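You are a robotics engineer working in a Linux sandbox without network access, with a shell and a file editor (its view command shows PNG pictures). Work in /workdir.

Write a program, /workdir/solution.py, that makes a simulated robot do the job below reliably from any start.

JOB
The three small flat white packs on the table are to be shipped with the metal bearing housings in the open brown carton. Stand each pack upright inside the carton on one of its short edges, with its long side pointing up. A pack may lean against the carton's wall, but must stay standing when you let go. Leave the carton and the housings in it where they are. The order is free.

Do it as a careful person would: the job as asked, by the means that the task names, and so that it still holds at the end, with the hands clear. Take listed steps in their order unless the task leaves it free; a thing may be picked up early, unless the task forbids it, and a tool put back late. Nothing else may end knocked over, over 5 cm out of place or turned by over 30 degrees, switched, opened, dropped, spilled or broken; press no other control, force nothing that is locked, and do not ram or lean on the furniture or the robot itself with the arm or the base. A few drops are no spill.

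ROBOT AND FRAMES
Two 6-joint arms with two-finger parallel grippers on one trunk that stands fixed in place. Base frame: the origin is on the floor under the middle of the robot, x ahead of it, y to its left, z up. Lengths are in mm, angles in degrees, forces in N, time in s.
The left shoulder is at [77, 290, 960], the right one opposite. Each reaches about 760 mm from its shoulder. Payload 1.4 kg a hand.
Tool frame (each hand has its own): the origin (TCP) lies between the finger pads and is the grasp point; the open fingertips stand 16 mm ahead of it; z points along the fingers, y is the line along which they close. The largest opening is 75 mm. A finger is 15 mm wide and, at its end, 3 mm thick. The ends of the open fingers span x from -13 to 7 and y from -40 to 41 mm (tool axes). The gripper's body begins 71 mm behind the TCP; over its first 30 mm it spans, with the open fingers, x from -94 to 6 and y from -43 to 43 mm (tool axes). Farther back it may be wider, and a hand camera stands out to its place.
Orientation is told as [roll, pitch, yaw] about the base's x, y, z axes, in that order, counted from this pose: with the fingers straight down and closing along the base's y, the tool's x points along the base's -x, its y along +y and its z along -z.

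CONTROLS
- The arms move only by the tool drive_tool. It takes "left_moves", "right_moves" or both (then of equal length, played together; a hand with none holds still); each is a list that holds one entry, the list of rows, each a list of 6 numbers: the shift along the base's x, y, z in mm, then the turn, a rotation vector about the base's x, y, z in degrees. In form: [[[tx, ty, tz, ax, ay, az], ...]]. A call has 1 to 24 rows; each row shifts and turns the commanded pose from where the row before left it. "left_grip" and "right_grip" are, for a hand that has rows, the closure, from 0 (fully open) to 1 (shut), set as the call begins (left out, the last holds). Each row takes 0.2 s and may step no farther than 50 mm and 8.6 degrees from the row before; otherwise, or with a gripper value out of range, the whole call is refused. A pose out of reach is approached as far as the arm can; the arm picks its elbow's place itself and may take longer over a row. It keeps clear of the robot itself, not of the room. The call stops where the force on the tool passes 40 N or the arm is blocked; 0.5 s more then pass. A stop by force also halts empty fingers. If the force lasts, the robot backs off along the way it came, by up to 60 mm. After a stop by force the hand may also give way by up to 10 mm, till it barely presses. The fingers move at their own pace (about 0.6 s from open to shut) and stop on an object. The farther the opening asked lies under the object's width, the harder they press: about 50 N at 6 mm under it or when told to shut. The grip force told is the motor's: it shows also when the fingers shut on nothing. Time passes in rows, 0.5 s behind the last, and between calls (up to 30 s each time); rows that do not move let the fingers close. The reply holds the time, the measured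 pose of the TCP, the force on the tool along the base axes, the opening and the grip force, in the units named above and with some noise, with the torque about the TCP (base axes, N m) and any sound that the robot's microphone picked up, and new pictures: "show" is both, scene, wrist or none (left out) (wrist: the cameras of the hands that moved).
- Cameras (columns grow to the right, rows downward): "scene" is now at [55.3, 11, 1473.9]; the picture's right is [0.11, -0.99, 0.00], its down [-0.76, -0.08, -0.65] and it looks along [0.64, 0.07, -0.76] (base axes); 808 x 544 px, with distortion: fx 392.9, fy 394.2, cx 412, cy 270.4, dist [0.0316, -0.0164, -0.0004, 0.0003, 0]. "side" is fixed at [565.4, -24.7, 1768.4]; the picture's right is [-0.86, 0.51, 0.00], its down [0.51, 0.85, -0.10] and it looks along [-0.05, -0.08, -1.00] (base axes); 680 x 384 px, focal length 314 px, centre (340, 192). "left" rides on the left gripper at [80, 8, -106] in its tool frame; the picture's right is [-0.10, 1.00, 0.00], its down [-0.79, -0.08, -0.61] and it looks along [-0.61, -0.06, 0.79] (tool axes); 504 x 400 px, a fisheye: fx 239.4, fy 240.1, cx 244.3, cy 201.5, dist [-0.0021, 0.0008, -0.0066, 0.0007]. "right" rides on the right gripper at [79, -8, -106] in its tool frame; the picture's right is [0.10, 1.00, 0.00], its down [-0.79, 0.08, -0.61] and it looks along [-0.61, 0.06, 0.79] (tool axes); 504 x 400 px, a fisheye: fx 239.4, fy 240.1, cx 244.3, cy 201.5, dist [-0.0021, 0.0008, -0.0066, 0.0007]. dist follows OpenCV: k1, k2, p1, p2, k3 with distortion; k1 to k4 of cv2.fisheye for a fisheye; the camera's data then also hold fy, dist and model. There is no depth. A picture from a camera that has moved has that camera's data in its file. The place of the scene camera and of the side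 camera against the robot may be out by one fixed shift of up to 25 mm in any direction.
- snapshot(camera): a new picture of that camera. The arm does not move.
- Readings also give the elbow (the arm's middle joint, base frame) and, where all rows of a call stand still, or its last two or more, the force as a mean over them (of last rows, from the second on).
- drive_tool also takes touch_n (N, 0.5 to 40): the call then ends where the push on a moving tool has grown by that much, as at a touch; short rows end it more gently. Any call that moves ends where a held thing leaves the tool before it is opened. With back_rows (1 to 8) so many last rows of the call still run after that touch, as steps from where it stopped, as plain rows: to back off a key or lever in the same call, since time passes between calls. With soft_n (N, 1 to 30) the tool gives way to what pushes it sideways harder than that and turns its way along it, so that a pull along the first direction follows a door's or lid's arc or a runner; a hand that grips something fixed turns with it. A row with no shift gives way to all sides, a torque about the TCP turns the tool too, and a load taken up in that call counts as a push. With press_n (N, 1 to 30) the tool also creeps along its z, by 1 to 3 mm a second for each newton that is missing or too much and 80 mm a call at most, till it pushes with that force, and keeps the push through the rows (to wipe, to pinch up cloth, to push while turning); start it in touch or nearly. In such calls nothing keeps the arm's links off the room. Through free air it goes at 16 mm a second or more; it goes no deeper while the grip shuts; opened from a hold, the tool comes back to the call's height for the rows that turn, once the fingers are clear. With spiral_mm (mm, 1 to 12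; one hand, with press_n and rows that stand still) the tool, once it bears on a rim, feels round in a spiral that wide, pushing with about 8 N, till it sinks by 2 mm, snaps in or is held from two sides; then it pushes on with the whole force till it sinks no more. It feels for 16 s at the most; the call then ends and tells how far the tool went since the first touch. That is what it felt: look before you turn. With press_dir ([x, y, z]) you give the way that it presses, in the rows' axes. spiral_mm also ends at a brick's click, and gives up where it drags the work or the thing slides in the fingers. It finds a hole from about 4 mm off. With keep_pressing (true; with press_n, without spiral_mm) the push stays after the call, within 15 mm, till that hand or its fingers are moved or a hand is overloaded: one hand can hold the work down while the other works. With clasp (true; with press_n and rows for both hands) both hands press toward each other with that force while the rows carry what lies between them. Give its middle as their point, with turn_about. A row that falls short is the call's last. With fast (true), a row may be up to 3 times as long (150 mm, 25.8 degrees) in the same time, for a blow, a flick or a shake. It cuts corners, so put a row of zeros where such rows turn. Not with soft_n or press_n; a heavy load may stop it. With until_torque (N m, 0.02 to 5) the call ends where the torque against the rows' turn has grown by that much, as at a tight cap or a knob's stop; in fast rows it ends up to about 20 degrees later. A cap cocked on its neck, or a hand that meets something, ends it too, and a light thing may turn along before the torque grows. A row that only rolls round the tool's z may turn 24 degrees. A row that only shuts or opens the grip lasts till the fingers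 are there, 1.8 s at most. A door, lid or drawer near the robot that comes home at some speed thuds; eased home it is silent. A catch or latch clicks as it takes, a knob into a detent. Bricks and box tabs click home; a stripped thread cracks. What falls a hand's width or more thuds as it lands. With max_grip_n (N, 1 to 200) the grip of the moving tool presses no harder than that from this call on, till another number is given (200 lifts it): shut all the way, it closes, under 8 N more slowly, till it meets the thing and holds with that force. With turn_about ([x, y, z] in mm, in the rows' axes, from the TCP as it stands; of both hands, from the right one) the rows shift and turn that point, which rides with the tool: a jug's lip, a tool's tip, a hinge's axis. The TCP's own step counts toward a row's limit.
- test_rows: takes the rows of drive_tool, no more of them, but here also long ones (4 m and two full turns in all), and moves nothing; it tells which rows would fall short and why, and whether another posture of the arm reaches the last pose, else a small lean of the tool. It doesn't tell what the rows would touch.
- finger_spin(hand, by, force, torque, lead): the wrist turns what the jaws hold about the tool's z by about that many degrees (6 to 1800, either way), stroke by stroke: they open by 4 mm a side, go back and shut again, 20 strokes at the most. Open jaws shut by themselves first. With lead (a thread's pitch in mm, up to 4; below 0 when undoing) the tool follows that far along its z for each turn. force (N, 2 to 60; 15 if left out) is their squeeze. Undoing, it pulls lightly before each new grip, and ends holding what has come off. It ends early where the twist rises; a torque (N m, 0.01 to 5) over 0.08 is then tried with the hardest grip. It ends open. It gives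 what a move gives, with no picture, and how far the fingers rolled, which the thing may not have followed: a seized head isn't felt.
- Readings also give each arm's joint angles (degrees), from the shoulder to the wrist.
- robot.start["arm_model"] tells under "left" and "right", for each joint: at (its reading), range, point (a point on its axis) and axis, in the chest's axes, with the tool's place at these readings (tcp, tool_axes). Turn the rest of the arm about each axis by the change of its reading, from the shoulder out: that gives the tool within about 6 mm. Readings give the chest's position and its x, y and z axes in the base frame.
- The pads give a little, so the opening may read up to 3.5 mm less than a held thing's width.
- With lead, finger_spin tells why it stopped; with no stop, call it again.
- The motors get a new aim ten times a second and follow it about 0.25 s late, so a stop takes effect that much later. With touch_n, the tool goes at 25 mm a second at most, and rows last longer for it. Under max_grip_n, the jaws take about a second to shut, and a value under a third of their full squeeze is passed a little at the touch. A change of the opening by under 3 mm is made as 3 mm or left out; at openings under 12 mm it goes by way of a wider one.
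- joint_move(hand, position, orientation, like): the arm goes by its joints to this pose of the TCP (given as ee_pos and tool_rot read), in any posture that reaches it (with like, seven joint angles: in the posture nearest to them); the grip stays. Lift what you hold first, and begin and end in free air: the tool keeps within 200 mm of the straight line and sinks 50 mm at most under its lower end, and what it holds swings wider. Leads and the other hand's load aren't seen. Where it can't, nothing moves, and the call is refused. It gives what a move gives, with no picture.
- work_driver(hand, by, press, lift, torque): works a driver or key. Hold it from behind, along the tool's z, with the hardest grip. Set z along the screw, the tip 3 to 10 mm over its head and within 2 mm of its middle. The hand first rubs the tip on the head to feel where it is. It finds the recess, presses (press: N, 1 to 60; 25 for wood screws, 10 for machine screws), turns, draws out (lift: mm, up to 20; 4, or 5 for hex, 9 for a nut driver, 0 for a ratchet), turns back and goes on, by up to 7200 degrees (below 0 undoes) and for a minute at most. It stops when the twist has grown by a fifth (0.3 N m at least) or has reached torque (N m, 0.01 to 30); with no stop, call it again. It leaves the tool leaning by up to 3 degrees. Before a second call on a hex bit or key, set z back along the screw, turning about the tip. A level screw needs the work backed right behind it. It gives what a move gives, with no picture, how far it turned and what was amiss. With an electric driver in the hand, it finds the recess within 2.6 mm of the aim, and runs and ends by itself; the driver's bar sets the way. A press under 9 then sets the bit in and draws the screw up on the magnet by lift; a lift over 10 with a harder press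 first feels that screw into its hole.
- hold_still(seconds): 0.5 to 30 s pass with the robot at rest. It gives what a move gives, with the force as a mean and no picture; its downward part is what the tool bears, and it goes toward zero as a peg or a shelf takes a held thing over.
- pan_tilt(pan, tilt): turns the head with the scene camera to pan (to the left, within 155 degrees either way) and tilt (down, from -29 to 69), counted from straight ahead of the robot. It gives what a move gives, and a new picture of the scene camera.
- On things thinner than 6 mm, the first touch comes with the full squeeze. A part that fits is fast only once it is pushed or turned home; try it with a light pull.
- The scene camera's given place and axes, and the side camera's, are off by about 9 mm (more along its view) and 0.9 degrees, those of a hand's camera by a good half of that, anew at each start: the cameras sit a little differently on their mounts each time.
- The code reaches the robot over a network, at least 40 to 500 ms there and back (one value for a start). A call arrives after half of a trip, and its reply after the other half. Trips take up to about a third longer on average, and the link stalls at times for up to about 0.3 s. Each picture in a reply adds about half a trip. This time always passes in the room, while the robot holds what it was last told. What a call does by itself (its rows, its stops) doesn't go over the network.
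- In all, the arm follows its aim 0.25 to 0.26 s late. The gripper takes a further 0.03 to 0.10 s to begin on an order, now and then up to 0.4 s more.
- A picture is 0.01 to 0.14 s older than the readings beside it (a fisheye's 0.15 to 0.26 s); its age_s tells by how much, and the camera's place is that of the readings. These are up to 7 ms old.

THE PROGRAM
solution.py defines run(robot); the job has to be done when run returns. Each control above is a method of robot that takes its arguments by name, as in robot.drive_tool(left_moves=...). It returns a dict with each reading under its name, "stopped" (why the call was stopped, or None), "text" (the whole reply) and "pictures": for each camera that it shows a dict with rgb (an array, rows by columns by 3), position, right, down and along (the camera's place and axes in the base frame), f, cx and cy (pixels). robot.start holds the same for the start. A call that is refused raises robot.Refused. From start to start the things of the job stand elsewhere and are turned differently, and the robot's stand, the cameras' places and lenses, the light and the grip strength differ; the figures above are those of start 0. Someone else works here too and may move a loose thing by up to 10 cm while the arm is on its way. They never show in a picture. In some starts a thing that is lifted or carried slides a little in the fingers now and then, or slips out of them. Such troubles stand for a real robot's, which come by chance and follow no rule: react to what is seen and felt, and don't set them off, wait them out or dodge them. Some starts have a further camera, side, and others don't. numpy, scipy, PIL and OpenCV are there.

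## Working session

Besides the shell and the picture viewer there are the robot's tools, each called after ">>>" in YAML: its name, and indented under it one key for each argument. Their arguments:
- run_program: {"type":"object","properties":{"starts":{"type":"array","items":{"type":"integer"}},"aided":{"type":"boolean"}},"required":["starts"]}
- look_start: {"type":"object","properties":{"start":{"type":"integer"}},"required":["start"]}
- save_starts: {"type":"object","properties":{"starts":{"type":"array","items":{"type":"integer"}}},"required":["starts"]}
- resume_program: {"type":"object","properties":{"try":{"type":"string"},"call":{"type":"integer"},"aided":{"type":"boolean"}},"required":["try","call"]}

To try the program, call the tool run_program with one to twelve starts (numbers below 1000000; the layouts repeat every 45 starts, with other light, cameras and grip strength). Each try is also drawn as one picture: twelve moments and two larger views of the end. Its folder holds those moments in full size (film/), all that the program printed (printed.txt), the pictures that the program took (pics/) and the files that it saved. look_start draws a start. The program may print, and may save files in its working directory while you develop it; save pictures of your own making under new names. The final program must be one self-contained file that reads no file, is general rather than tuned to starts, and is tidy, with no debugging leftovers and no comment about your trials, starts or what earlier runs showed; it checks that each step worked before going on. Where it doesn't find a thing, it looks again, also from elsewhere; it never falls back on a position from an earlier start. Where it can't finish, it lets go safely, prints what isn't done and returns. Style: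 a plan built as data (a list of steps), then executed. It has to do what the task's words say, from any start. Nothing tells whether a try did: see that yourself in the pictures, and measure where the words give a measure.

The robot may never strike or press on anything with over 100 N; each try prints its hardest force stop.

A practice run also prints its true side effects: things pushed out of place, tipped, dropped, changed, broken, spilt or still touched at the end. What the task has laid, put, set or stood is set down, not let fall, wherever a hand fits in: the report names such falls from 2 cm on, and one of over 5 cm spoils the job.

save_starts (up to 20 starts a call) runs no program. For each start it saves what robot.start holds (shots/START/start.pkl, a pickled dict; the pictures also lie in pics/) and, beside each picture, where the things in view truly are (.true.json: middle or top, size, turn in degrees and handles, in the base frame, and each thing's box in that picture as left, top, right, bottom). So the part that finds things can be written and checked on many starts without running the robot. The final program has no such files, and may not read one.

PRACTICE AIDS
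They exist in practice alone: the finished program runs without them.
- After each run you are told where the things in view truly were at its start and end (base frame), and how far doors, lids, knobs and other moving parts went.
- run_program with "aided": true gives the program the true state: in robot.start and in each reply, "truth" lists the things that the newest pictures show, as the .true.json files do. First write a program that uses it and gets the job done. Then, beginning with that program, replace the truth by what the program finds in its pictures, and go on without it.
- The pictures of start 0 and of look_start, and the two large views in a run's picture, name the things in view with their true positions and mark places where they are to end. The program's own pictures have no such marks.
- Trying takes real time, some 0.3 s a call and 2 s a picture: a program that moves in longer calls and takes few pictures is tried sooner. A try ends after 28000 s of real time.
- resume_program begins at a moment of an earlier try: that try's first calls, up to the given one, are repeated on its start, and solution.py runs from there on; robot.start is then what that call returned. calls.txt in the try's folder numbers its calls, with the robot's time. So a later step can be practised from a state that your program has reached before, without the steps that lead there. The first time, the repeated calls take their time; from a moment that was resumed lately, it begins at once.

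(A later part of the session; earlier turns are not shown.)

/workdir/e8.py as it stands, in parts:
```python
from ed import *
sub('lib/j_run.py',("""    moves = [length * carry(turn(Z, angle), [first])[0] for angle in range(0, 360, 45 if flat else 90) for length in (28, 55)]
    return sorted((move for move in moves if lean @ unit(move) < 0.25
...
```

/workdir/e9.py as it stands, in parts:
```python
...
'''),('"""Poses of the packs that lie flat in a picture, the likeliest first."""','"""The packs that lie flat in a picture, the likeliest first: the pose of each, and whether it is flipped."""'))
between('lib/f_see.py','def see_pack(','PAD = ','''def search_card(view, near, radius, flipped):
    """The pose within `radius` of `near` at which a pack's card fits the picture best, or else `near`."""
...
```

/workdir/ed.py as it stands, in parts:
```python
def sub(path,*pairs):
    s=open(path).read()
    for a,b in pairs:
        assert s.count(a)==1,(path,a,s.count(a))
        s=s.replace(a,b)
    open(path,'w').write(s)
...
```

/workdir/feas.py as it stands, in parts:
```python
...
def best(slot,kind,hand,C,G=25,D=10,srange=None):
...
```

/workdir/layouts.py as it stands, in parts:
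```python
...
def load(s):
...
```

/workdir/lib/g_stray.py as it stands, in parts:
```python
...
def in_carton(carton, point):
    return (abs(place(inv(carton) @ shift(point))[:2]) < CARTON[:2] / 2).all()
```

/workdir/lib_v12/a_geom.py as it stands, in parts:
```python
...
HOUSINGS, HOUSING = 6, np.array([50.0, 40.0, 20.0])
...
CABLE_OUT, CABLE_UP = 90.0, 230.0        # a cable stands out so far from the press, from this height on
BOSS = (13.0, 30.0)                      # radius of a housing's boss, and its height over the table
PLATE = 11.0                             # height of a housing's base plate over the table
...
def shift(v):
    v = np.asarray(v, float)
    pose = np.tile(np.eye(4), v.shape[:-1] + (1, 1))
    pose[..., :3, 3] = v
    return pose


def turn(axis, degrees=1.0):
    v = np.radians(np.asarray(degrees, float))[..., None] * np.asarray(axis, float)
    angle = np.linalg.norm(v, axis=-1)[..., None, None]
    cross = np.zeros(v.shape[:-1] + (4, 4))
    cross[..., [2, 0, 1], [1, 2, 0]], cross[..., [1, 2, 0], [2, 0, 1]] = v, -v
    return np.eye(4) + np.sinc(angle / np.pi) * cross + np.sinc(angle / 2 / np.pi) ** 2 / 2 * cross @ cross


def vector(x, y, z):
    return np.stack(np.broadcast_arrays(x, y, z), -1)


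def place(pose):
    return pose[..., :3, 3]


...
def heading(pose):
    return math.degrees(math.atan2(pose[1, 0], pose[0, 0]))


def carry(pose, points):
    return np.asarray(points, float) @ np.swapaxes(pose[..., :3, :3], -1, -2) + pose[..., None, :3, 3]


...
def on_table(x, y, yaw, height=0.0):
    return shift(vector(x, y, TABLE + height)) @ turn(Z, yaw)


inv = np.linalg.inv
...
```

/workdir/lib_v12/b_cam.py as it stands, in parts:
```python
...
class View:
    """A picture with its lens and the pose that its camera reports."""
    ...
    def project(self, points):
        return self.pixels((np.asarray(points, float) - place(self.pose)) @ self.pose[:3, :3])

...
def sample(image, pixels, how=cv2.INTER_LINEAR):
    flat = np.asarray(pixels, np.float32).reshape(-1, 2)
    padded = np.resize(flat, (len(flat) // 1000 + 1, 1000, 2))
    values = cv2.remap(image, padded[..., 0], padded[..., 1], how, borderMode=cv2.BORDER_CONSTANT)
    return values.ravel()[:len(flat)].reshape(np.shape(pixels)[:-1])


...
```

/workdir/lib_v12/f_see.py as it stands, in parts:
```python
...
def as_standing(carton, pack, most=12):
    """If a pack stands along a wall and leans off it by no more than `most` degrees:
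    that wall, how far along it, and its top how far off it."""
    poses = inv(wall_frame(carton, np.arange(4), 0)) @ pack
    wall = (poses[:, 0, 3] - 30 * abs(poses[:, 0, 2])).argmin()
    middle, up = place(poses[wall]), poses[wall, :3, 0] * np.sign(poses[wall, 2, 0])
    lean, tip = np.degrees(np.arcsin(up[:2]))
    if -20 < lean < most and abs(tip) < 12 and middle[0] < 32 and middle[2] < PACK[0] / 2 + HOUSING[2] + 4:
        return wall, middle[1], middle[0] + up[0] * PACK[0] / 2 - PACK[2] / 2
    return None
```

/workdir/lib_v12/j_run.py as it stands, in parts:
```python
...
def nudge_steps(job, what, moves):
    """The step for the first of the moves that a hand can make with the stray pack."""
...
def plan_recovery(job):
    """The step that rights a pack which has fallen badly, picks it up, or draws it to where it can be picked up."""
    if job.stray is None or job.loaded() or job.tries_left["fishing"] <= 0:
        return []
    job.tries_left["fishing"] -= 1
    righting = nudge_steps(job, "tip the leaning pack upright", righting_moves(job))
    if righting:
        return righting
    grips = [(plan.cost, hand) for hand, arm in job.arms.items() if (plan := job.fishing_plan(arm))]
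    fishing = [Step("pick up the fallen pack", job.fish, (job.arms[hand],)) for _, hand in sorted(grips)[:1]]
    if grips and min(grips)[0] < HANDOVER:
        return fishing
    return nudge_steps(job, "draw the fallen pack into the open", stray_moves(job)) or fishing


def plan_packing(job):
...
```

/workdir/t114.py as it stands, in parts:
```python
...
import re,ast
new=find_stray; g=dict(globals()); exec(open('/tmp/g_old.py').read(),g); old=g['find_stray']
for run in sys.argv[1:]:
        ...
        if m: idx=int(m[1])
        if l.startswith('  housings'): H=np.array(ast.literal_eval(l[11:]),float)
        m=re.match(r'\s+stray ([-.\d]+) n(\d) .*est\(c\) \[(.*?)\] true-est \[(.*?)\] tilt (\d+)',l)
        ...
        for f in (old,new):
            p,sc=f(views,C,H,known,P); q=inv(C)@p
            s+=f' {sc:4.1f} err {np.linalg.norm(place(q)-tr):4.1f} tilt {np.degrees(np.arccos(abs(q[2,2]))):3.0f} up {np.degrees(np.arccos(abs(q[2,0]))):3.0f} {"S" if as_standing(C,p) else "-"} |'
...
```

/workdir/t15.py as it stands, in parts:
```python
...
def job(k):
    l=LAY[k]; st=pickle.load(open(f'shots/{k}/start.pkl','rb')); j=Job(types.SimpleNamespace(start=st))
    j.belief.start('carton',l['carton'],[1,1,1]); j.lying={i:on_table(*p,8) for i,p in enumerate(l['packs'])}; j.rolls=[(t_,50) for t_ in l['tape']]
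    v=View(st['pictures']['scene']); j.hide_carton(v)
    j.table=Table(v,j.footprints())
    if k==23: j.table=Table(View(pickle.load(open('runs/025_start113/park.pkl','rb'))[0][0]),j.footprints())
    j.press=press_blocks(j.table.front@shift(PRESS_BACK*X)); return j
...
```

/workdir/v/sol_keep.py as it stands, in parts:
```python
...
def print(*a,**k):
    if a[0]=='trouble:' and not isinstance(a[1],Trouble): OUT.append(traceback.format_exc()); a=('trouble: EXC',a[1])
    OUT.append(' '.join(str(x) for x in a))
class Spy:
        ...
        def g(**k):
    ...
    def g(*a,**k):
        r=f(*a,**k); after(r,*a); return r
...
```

View /workdir/v/a.png

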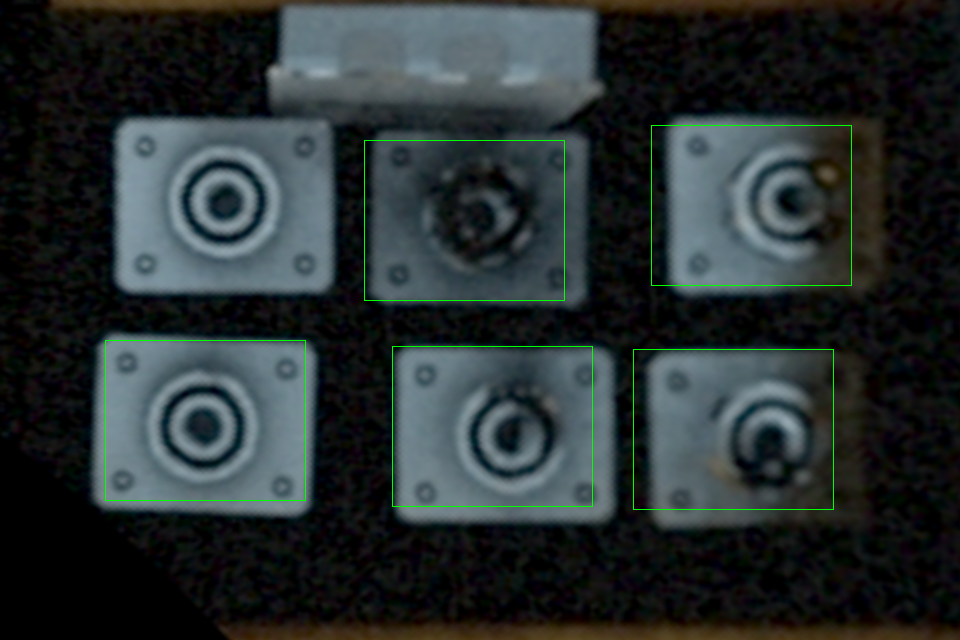

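```bash
cd /workdir && sed -n '/^def find_housings/,/^class/p' lib/c_find.py; grep -n "PLATE" lib/*.py | cut -c1-150; cat > t115.py <<'E'
from dev import *
for run in sys.argv[1:]:
    L=pickle.load(open(f'runs/{run}/log.pkl','rb')); out=[]
    for i,e in enumerate(L):
        if e['step'] not in('orient','check') or 'tool' not in e: continue
        c=[x for x in e['truth'] if x['name']=='open carton']; H=[x for x in e['truth'] if x['name']=='bearing housing']
        if not c or len(H)<4: continue
        Ct=on_table(*c[0]['centre'][:2],c[0]['yaw'])
        if abs((heading(e['carton'])-c[0]['yaw']+180)%360-180)>90: Ct=Ct@turn(Z,180)
        v=View(e['pic']); v.pose=e['cam']; g=np.log(cv2.GaussianBlur(v.rgb[...,2].astype(np.float32),(0,0),0.7)+10)
        s=np.linspace(-1,1,9); best=[]
        for z in range(4,33):
            b=-9
            for dx in (-2,-1,0,1,2):
              for dy in (-2,-1,0,1,2):
                tot=[]
                for h in H:
                    P=e['carton']@shift([dx,dy,0])@inv(Ct)@on_table(*h['centre'][:2],h['yaw'])
                    f=lambda d:np.vstack([vector(20*s,k*(20+d),z) for k in(1,-1)]+[vector(k*(25+d),15*s,z) for k in(1,-1)])
                    tot.append((sample(g,v.project(carry(P,f(-1))).astype(np.float32))-sample(g,v.project(carry(P,f(1))).astype(np.float32))).mean())
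                b=max(b,np.mean(tot))
            best.append(b)
        out.append(f'{4+np.argmax(best)}({max(best):.2f})')
        if len(out)>3: break
    print(run,*out,flush=True)
E
OMP_NUM_THREADS=1 python3 t115.py 055_start252 058_start1044 058_start1047 058_start1049 058_start1052 057_start1039 057_start1040
```

```text
def find_housings(view, carton):
    """Middles of the housings about their common one, which is the carton's; none unless all of them show."""
    half = (CARTON[:2] / 2 - WALL).astype(int)
    points = vector(*np.mgrid[-half[0]:half[0] + 1, -half[1]:half[1] + 1], PLATE)
    light = np.log(sample(cv2.GaussianBlur(view.rgb.mean(2), (0, 0), 0.7), view.project(carry(carton, points))) + 5)
    shown = shows(view, view.pose, carton, carry(carton, points.reshape(-1, 3))).reshape(light.shape)
    x, y = abs(np.mgrid[-30:31, -25:26]) - HOUSING[:2, None, None] / 2
    inner, outer = [((low < np.maximum(x, y)) & (np.maximum(x, y) <= high)) * 1.0 for low, high in ((-5, -1), (0, 4))]

    def ring_sum(image, ring):
        return cv2.filter2D(image * 1.0, -1, ring, borderType=cv2.BORDER_CONSTANT) / ring.sum()

    seen = [ring_sum(shown, ring) for ring in (inner, outer)]
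    score = ring_sum(light * shown, inner) / (seen[0] + 1e-6) - ring_sum(light * shown, outer) / (seen[1] + 1e-6)
    score *= np.minimum(*seen) > 0.7
    peaks = (score > 0.3) & (score >= cv2.dilate(score, np.ones((71, 61), np.uint8)))
    middles = points[peaks][:, :2]
    return middles - middles.mean(0) if len(middles) == HOUSINGS else []


def shows(view, cameras, carton, points):
    """Which points show from each camera pose: clear of the gripper, and not behind the carton's walls."""
    pixels = view.pixels(carry(inv(cameras), points))
    points, eye = carry(inv(carton), points), place(inv(carton) @ cameras)[..., None, :]
    at_rim = points + (eye - points) * (CARTON[2] - points[:, 2:]) / (eye[..., 2:] - points[:, 2:])
    inside = [(abs(p[..., :2]) < CARTON[:2] / 2 - WALL + 0.5).all(-1) for p in (points, at_rim)]
    return (sample(view.clear, pixels, cv2.INTER_NEAREST) > 0) & (inside[0] == inside[1])


class Table:
lib/a_geom.py:26:PLATE = 11.0                             # height of a housing's base plate over the table
lib/c_find.py:141:    points = vector(*np.mgrid[-half[0]:half[0] + 1, -half[1]:half[1] + 1], PLATE)
lib/g_room.py:55:    return bosses + [Block(carton, CARTON / 2 * (X + Y) + PLATE * Z)]
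lib/g_stray.py:83:    height = np.maximum(half[:, 2] + DICE.choice((3, 3, PLATE, 20, BOSS[1]), count), DICE.uniform(28, 38, count))
lib/g_stray.py:90:    plate = np.maximum(np.maximum(x - HOUSING[0] / 2, y - HOUSING[1] / 2).min(-1), points[..., 2] - PLATE)
lib/i_job.py:241:        points = np.vstack([vector(*np.mgrid[-95:96:19, -55:56:22].reshape(2, -1), PLATE)[::2],
lib/i_job.py:260:            floor = carry(self.carton, vector(*np.mgrid[-95:96:19, -55:56:22].reshape(2, -1), PLATE))
055_start252 24(0.42) 24(0.31) 28(0.71) 26(0.31)
058_start1044 30(0.66) 27(0.58) 26(0.71) 26(0.46)
058_start1047 28(0.04) 25(0.44) 25(0.36) 24(0.70)
058_start1049 4(0.12) 27(0.61) 25(0.66) 25(0.89)
058_start1052 23(0.49) 24(0.42) 22(0.78) 27(0.70)
057_start1039 27(0.47) 24(0.43) 26(0.74) 23(0.39)
057_start1040 32(0.07) 27(0.68) 21(0.56) 26(0.57)
```

```bash
cd /workdir && python3 - <<'E'
from ed import *
sub('lib/a_geom.py',("PLATE = 11.0                             # height of a housing's base plate over the table","PLATE = 23.0                             # height of a housing's flat top over the table"),
("# radius of a housing's boss, and its height over the table","# radius of the bearing on a housing, and its height over the table"))
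sub('lib/g_stray.py',("(3, 3, PLATE, 20, BOSS[1])","(3, 3, 3, PLATE, BOSS[1])"))
sub('lib/f_see.py',("PACK[0] / 2 + HOUSING[2] + 4","PACK[0] / 2 + PLATE + 1"))
sub('t114.py',("H=np.array(ast.literal_eval(l[11:]),float)","H=np.array(ast.literal_eval(l[11:]),float); H=H+0.5*np.sign(H)"),("f(views,C,H,known,P)","f(views,C,H*(0.957 if f is new and run<'059' else 1),known,P)"),("exec(open('/tmp/g_old.py').read(),g)","exec(open('/tmp/g_old.py').read(),g); g['PLATE']=11."))
E
sed -n '/^def as_standing/,$p' lib/f_see.py | tail -5; sed -n '/^def wall_frame/,/^$/p' lib/*.py
(OMP_NUM_THREADS=1 python3 t114.py 058_start1086 057_start1035 056_start231 056_start283 055_start252  > /tmp/o1 2>&1 &
OMP_NUM_THREADS=1 python3 t114.py 058_start1035 057_start1038 056_start232 056_start276 053_start236 055_start255 043_start186 037_start148 > /tmp/o2 2>&1; wait); cat /tmp/o1 /tmp/o2 | cut -c10- | sed -E 's/ +/ /g; s/(true|err|tilt) //g'
```

```text
    middle, up = place(poses[wall]), poses[wall, :3, 0] * np.sign(poses[wall, 2, 0])
    lean, tip = np.degrees(np.arcsin(up[:2]))
    if -20 < lean < most and abs(tip) < 12 and middle[0] < 32 and middle[2] < PACK[0] / 2 + PLATE + 1:
        return wall, middle[1], middle[0] + up[0] * PACK[0] / 2 - PACK[2] / 2
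    return None
def wall_frame(carton, wall, along):
    """A place at the inner foot of one of the four walls; x points into the carton."""
    depth = np.where(wall % 2, CARTON[1], CARTON[0]) / 2 - WALL
    return carton @ turn(Z, 90 * wall) @ shift(vector(-depth, along, FLOOR - TABLE))

1086 16 [ -5. -52. 39.] 106 | 6.0 4.8 76 up 14 - | 5.9 2.2 76 up 14 - |
1086 20 [ -5. -52. 39.] 106 | 3.9 2.1 77 up 13 - | 3.9 1.9 75 up 15 - |
1086 23 [ -5. -52. 39.] 106 | 3.3 1.6 77 up 13 - | 3.3 1.3 77 up 13 - |
1086 28 [ -6. -49. 39.] 111 | 2.6 1.5 73 up 17 - | 3.2 3.4 70 up 20 - |
1086 31 [ -6. -49. 39.] 111 | 4.6 5.2 81 up 12 S | 4.2 3.1 71 up 19 - |
1086 50 [ -6. -49. 38.] 111 | 5.1 21.2 90 up 40 - | 2.9 19.9 88 up 72 - |
1086 54 [ -6. -49. 38.] 111 | 3.0 12.9 76 up 18 - | 3.1 2.2 71 up 19 - |
1086 57 [ -6. -49. 38.] 111 | 3.9 21.2 84 up 36 - | 3.0 22.1 84 up 39 - |
1086 75 [ -5. -61. 38.] 90 | 1.7 2.6 89 up 7 S | 1.7 1.6 90 up 7 S |
1086 79 [ -5. -61. 38.] 90 | 2.1 3.6 89 up 84 - | 2.0 4.9 90 up 85 - |
1086 82 [ -5. -61. 38.] 90 | 5.1 0.6 89 up 1 S | 5.1 1.5 89 up 1 S |
1035 33 [ 21. -48. 38.] 112 | 4.5 18.7 90 up 38 - | 3.9 5.3 62 up 68 - |
1035 37 [ 21. -48. 38.] 112 | 2.7 1.0 69 up 21 - | 2.7 1.2 69 up 21 - |
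1035 40 [ 21. -48. 38.] 112 | 4.0 1.1 71 up 19 - | 4.0 1.8 70 up 21 - |
1035 45 [ 21. -61. 38.] 90 | 3.5 1.6 88 up 2 S | 3.6 1.6 88 up 2 S |
1035 48 [ 21. -62. 38.] 90 | 5.8 2.6 90 up 0 S | 5.9 2.9 90 up 1 S |
1035 60 [-44. -50. 39.] 108 | 4.9 16.4 84 up 25 - | 4.1 16.2 84 up 25 - |
1035 64 [-44. -50. 39.] 108 | 1.6 17.7 86 up 19 - | 0.2 2.3 73 up 17 - |
1035 67 [-44. -50. 39.] 108 | 2.2 2.3 74 up 16 - | 2.4 3.2 73 up 17 - |
1035 76 [-44. -50. 39.] 108 | 2.1 10.6 85 up 9 S | 1.9 5.1 79 up 11 S |
1035 79 [-44. -50. 39.] 108 | 1.3 4.5 74 up 16 - | 1.2 4.2 75 up 16 - |
1035 83 [-44. -50. 39.] 108 | 2.8 15.9 88 up 20 - | 2.2 4.4 77 up 13 - |
1035 86 [-44. -50. 39.] 108 | 1.9 1.8 72 up 18 - | 2.5 2.4 72 up 18 - |
231 16 [56. 43. 35.] 155 | 9.0 3.8 23 up 84 - | 9.0 3.5 24 up 84 - |
231 20 [56. 43. 35.] 155 | 8.2 1.2 25 up 82 - | 8.2 1.6 25 up 82 - |
231 23 [56. 43. 35.] 155 | 9.1 0.9 23 up 82 - | 9.1 0.9 23 up 81 - |
231 42 [ 2. -51. 39.] 107 | 1.7 3.2 75 up 15 - | 1.6 2.8 74 up 16 - |
283 49 [ 31. -61. 38.] 90 | 7.6 10.7 88 up 90 - | 7.9 4.3 90 up 0 S |
283 53 [ 31. -60. 38.] 90 | 3.0 2.1 90 up 4 S | 3.1 6.6 90 up 13 - |
283 56 [ 31. -61. 38.] 90 | 6.6 0.9 89 up 1 S | 7.0 1.9 89 up 1 S |
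283 69 [ 31. -61. 38.] 90 | 3.1 0.5 90 up 1 S | 3.1 0.9 89 up 2 S |
252 20 [-17. 58. 28.] 90 | 4.3 2.3 90 up 89 - | 4.2 2.5 89 up 90 - |
252 24 [-17. 58. 28.] 90 | 3.5 14.1 89 up 7 S | 3.5 12.6 89 up 4 S |
252 27 [-17. 58. 28.] 90 | 4.1 2.5 90 up 89 - | 4.1 3.0 90 up 90 - |
252 32 [-5. 51. 29.] 118 | 8.9 1.5 60 up 87 - | 9.0 1.4 61 up 87 - |
1035 20 [ 13. -35. 39.] 148 | 9.2 2.0 25 up 65 - | 9.3 0.9 30 up 60 - |
1035 24 [ 13. -35. 39.] 148 | 6.4 1.5 29 up 61 - | 6.4 1.2 30 up 60 - |
1035 27 [ 13. -35. 39.] 148 | 10.2 2.2 25 up 65 - | 10.3 2.5 24 up 66 - |
1035 32 [ -4. -26. 38.] 180 | 10.8 2.2 8 up 84 - | 10.8 1.8 8 up 86 - |
1035 35 [ -4. -26. 38.] 180 | 14.2 1.6 4 up 88 - | 14.3 1.6 4 up 88 - |
1035 36 [ -4. -26. 38.] 180 | 11.4 1.5 4 up 88 - | 11.4 1.6 4 up 88 - |
1035 46 [-16. -57. 38.] 99 | 3.8 30.6 81 up 22 - | 3.8 7.5 86 up 7 S |
1035 50 [-16. -57. 38.] 99 | 1.0 7.8 85 up 5 S | 1.1 7.3 85 up 5 S |
1035 53 [-15. -57. 38.] 99 | 2.5 12.6 86 up 7 S | 2.5 13.8 86 up 5 S |
1035 58 [-15. -58. 38.] 99 | 5.9 1.6 88 up 73 - | 5.9 2.4 88 up 73 - |
1035 61 [-15. -58. 38.] 99 | 6.4 1.3 87 up 73 - | 6.4 1.3 87 up 72 - |
1035 65 [-14. -57. 38.] 99 | 4.3 6.5 84 up 88 - | 4.3 5.6 84 up 88 - |
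1038 27 [-39. -55. 28.] 90 | 9.3 3.8 83 up 87 - | 9.3 3.7 83 up 86 - |
1038 31 [-39. -55. 28.] 90 | 4.7 9.1 87 up 77 - | 4.7 2.6 87 up 89 - |
1038 34 [-39. -55. 28.] 90 | 5.1 5.4 83 up 85 - | 5.1 4.9 83 up 86 - |
1038 39 [-32. -55. 28.] 90 | 5.1 0.5 89 up 89 - | 5.1 1.1 89 up 89 - |
232 19 [-90. 20. 39.] 104 | 6.7 1.8 75 up 15 - | 6.7 1.9 76 up 15 - |
232 23 [-90. 20. 39.] 104 | 4.6 1.3 75 up 15 - | 4.7 1.8 76 up 14 - |
232 26 [-90. 20. 39.] 104 | 5.3 1.3 77 up 13 - | 5.4 1.9 76 up 14 - |
232 31 [-100. 20. 38.] 90 | 2.9 2.4 87 up 3 S | 2.9 2.1 88 up 3 S |
276 20 [85. 22. 45.] 121 | 7.1 1.8 59 up 33 - | 7.3 4.4 58 up 33 - |
276 24 [85. 22. 45.] 121 | 5.2 2.7 59 up 32 - | 5.2 4.4 59 up 32 - |
276 27 [85. 22. 45.] 121 | 7.0 4.2 61 up 31 - | 6.8 1.4 59 up 33 - |
276 32 [100. 24. 38.] 90 | 3.6 1.4 89 up 1 S | 3.7 1.8 89 up 2 S |
236 17 [-14. 58. 28.] 90 | 4.1 2.8 90 up 88 - | 4.1 2.6 90 up 89 - |
236 21 [-14. 58. 28.] 90 | 4.6 12.7 88 up 3 S | 4.6 12.3 88 up 2 S |
236 24 [-14. 58. 28.] 90 | 3.6 3.3 89 up 89 - | 3.5 3.3 89 up 87 - |
236 29 [-8. 59. 28.] 90 | 9.6 1.0 88 up 90 - | 9.6 1.1 87 up 89 - |
255 24 [10. 60. 38.] 90 | 5.0 11.5 90 up 80 - | 5.2 12.2 89 up 79 - |
255 28 [10. 60. 38.] 90 | 5.4 1.0 89 up 1 S | 5.6 1.5 89 up 1 S |
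255 31 [10. 60. 38.] 90 | 8.7 1.0 87 up 3 S | 8.7 1.5 87 up 3 S |
255 46 [10. 60. 38.] 90 | 5.5 11.0 89 up 78 - | 4.9 8.1 84 up 10 S |
186 16 [ 42. -62. 38.] 90 | 7.5 10.6 90 up 89 - | 7.5 1.8 89 up 1 S |
186 20 [ 42. -62. 38.] 90 | 1.2 3.0 88 up 3 S | 1.2 3.6 89 up 2 S |
186 29 [ 42. -62. 38.] 90 | 2.5 3.5 90 up 3 S | 2.4 3.9 89 up 3 S |
186 33 [ 42. -62. 38.] 90 | 3.5 5.4 86 up 89 - | 3.4 5.8 87 up 86 - |
148 61 [-73. 8. 59.] 122 | 3.9 3.6 61 up 29 - | 3.5 1.6 61 up 29 - |
148 64 [-73. 8. 59.] 122 | 3.3 5.1 63 up 27 - | 3.0 6.0 65 up 26 - |
148 69 [-61. -1. 44.] 140 | 6.3 5.6 43 up 69 - | 6.6 2.6 35 up 76 - |
148 72 [-61. -1. 44.] 140 | 8.2 3.1 39 up 70 - | 8.1 1.5 42 up 66 - |
```

```bash
cd /workdir && python3 - <<'E'
from ed import *
sub('lib/j_run.py',
('''    """The step that rights a pack which has fallen badly, picks it up, or draws it to where it can be picked up."""
''','''    """The step that rights a pack which has fallen badly, picks it up, or draws it to where it can be picked up.

    One that only leans a little, out of the fingers' reach, is left standing."""
'''),
('''        return fishing
    return nudge_steps(job, "draw''','''        return fishing
    if in_carton(job.carton, place(job.stray)) and as_standing(job.carton, job.stray, 24):
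        return []
    return nudge_steps(job, "draw'''))
E
(OMP_NUM_THREADS=1 python3 t15.py 0 6 7 13 > /tmp/o1 2>&1 & OMP_NUM_THREADS=1 python3 t15.py 31 16 40 11 > /tmp/o2 2>&1; wait); cat /tmp/o1 /tmp/o2; cat t111.py
```

```text
0 18s  Gr44 ..P7 .L17r11d9t24 | Dl180 .Gr44 ..P7 .L24r7d9t-30 | Dl260 ..Gr44 P7 .L29r16d26 | 5s
6 20s  Gr44 P9 .L42r16d35 | Gl44 ..P9 ..L41r7d35t24 | Gl44 ..P9 .L29r16d26 | 2s
7 21s  Gl44 .P3 .L14r11d16 | Dl40 Gl44 ..P4 .L6t-24 | Dr120 .Gl44 ..P4 .L6t24 | 3s
13 19s  Gl44 .P7 .L16r7d9t24 | Dl60 Gl44 ..P7 .L29r16d16t-24 | Gl32 ..P14 .L21r16d16 | 3s
31 17s  Gr44 ..P5 .L8t24 | Dl140 .Gr44 ..P5 .L19r11d16 | Dl300 .Gr44 .P6 .L11d9t-24 | 4s
16 17s  Gr40 ..P6 .L4t-18 | Dl220 ..Gr44 ..P4 .L4t18 | Dl280 ..Gr44 ..P3 .L9r11 | 3s
40 16s  Gr44 .P4 .L9r7d9t24 | .Gr44 ..P4 .L6r7d9 | Dl180 .Gr44 ..P4 .L6r7 | 3s
11 15s  Gl44 .P5 .L6r7 | Dr80 Gr44 ..P3 .L2 | Dl260 Gl44 P5 .L5r7 | 5s
from t15 import *
j=job(int(sys.argv[1])); c=j.belief.of('carton').copy()
for dx in map(float,sys.argv[2:]):
    j.belief.start('carton',c+[dx,0,0],[1,1,1]); s=open_slots(j); print('dx',dx)
    for h in SIDE:
        for w in range(4):
            o=s[(s.hand==h)&(s.wall==w)]
            if len(o): print(' ',h,w,' '.join(f"{o.along[i]}:{o.cost[i]:.0f}(t{o.tip[i]} l{o.lean[i]} r{o.rest[i]} d{o.drop[i]})" for i in range(len(o))))
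    print('  ->',[(x.hand,x.wall,x.along) for x in assign(s,slots_fit(j.arms,j.carton,s,standing_pose(j.carton,s)),{1:[[0,0]]*3})[1]])
```

```bash
cd /workdir && sed -n 108,112p lib/b_cam.py; echo ...; sed -n 99,103p lib/c_find.py; echo ...; sed -n 131,135p lib/c_find.py; echo ...; sed -n 168,188p lib/c_find.py; echo ...; sed -n 148,154p lib/f_see.py; echo ...; sed -n 168,173p lib/f_see.py; sed -n 1,14p lib/a_geom.py
cat lib/[a-j]_*.py > /tmp/all.py; python3 - <<'E'
import ast,collections,re
src=open('/tmp/all.py').read(); t=ast.parse(src)
names=collections.Counter(re.findall(r'[A-Za-z_]\w*',src))
defs=set()
for n in ast.walk(t):
    if isinstance(n,(ast.FunctionDef,ast.ClassDef)): defs.add(n.name)
    if isinstance(n,ast.Name) and isinstance(n.ctx,ast.Store): defs.add(n.id)
    if isinstance(n,ast.Attribute) and isinstance(n.ctx,ast.Store): defs.add(n.attr)
    if isinstance(n,ast.arg): defs.add(n.arg)
    if isinstance(n,ast.alias): defs.add((n.asname or n.name).split('.')[0])
print('once:',[d for d in defs if names[d]<2])
loads={n.attr for n in ast.walk(t) if isinstance(n,ast.Attribute) and isinstance(n.ctx,ast.Load)}
print('attr never read:',{n.attr for n in ast.walk(t) if isinstance(n,ast.Attribute) and isinstance(n.ctx,ast.Store)}-loads)
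for f in ast.walk(t):
    if isinstance(f,ast.FunctionDef):
        st={n.id for n in ast.walk(f) if isinstance(n,ast.Name) and isinstance(n.ctx,ast.Store)}|{a.arg for a in f.args.args}
        ld={n.id for n in ast.walk(f) if isinstance(n,ast.Name) and isinstance(n.ctx,ast.Load)}
        if st-ld-{'_','self'}: print(f.name,st-ld-{'_','self'})
E
```

```text
    points, along, outward = edges
    at = view.pixels(carry(poses, points))
    tangent = unit(view.pixels(carry(poses, points + along)) - at)
    normal = tangent[..., ::-1] * [1, -1]
    return at, tangent, normal * np.sign(((view.pixels(carry(poses, points + outward)) - at) * normal).sum(-1))[..., None]
...
    for _, card in sorted(found, key=lambda f: f[0]):
        flipped = is_flipped(view, card)
        if flipped:
            card = put(card, shift(-PACK / 2 * Z), shift(view.on_level(view.project(place(card) + PACK / 2 * Z), TABLE)))
        if all(distance(card, other) > 35 for other, _ in cards):
...
    red, green, blue = np.moveaxis(view.rgb, -1, 0)
    yellow = (np.minimum(red, green) - blue > 35) & (green > 2 * blue) & (red < 1.5 * green) & (view.clear > 0)
    circles = [cv2.minAreaRect(view.on_level(blob, TABLE + 30)[:, :2].astype(np.float32)) for blob in blobs(yellow, 150)]
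    return [(middle, np.clip(min(sides) / 2, 48, 70)) for middle, sides, _ in circles
            if within_reach(middle) and max(sides) > 70]
...
    """The table top, found by the three straight edges that run round the things on it."""

    def __init__(self, view, things):
        _, self.front, self.width = max((self.edges(view, things, yaw) for yaw in range(-60, 61)), key=lambda fit: fit[0])

    @staticmethod
    def edges(view, things, yaw):
        """For a table at this heading: how well its edges show, the middle of its front edge, and its width."""
        frame, xs, ys = on_table(0, 0, yaw), np.arange(205, 860, 3), np.arange(-750, 751, 3)
        pixels = view.project(carry(frame, vector(xs[:, None], ys, 0)))
        low, high = np.percentile(carry(inv(frame), things), (0, 100), axis=0)
        top = np.log(np.stack([sample(layer, pixels) for layer in np.moveaxis(view.rgb, -1, 0)], -1) + 10)
        clear = cv2.erode(sample(view.clear, pixels, cv2.INTER_NEAREST), np.ones((7, 7), np.uint8))
        change = np.gradient(cv2.blur(top, (2, 15)), axis=1)
        sides = np.tanh(15 * (abs(change[..., 1]) + 3 * abs(change[..., 1] - change[..., 2]))) * clear
        sides = 3 / 430 * sides[(xs > low[0] - 30) & (xs < low[0] + 400)].sum(0)
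        right, left = ys[:, None], ys
        pairs = (sides[:, None] + sides) * (abs(left - right - TABLE_WIDTH) < 35) * (right < low[1] + 35) * (left > high[1] - 35)
        right, left = ys[list(np.unravel_index(pairs.argmax(), pairs.shape))]
        rise = np.tanh(12 * np.gradient(cv2.blur(top[..., 1], (15, 2)), axis=0)) * clear
        between = (ys >= right) & (ys <= left)
...
    """The pose in the tool's frame of a pack that hangs in the camera's sight, or None."""
    def score_of(swing, along, aside, across):
        packs = arm.tool() @ held_at(swing, vector(along, aside, across))
        surprise = ((swing - swing_of(arm.held)) / 150) ** 2 + ((along - 2) / 30) ** 2 + ((across + 1) / 16) ** 2
        card = edge_contrast(view, packs, card_edges(5.0, arm.flipped))
        return (card + 0.8 if arm.flipped else card / 4 + brass_match(view, packs) + blister_match(view, packs)) - surprise

...
def standing_pose(carton, slot, out=4.0):
    """A pack on its short edge, with its top that far off a wall. Its foot is in the narrow gap along the wall."""
    foot = np.minimum(out, 4.0)
    lean = np.degrees(np.arcsin((out - foot) / PACK[0]))
    return wall_frame(carton, slot.wall, slot.along) @ shift(vector(foot + PACK[2], 0, 0)) @ turn(Y, 90 + lean) @ inv(TOE)

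import collections
import contextlib
import copy
import functools
import itertools
import math
import types

import cv2
import numpy as np
from scipy.spatial.transform import Rotation

# ----------------------------------------------------------------------------- the things (mm)

once: ['__getitem__', '__add__', 'force', '__len__']
attr never read: {'force'}
```

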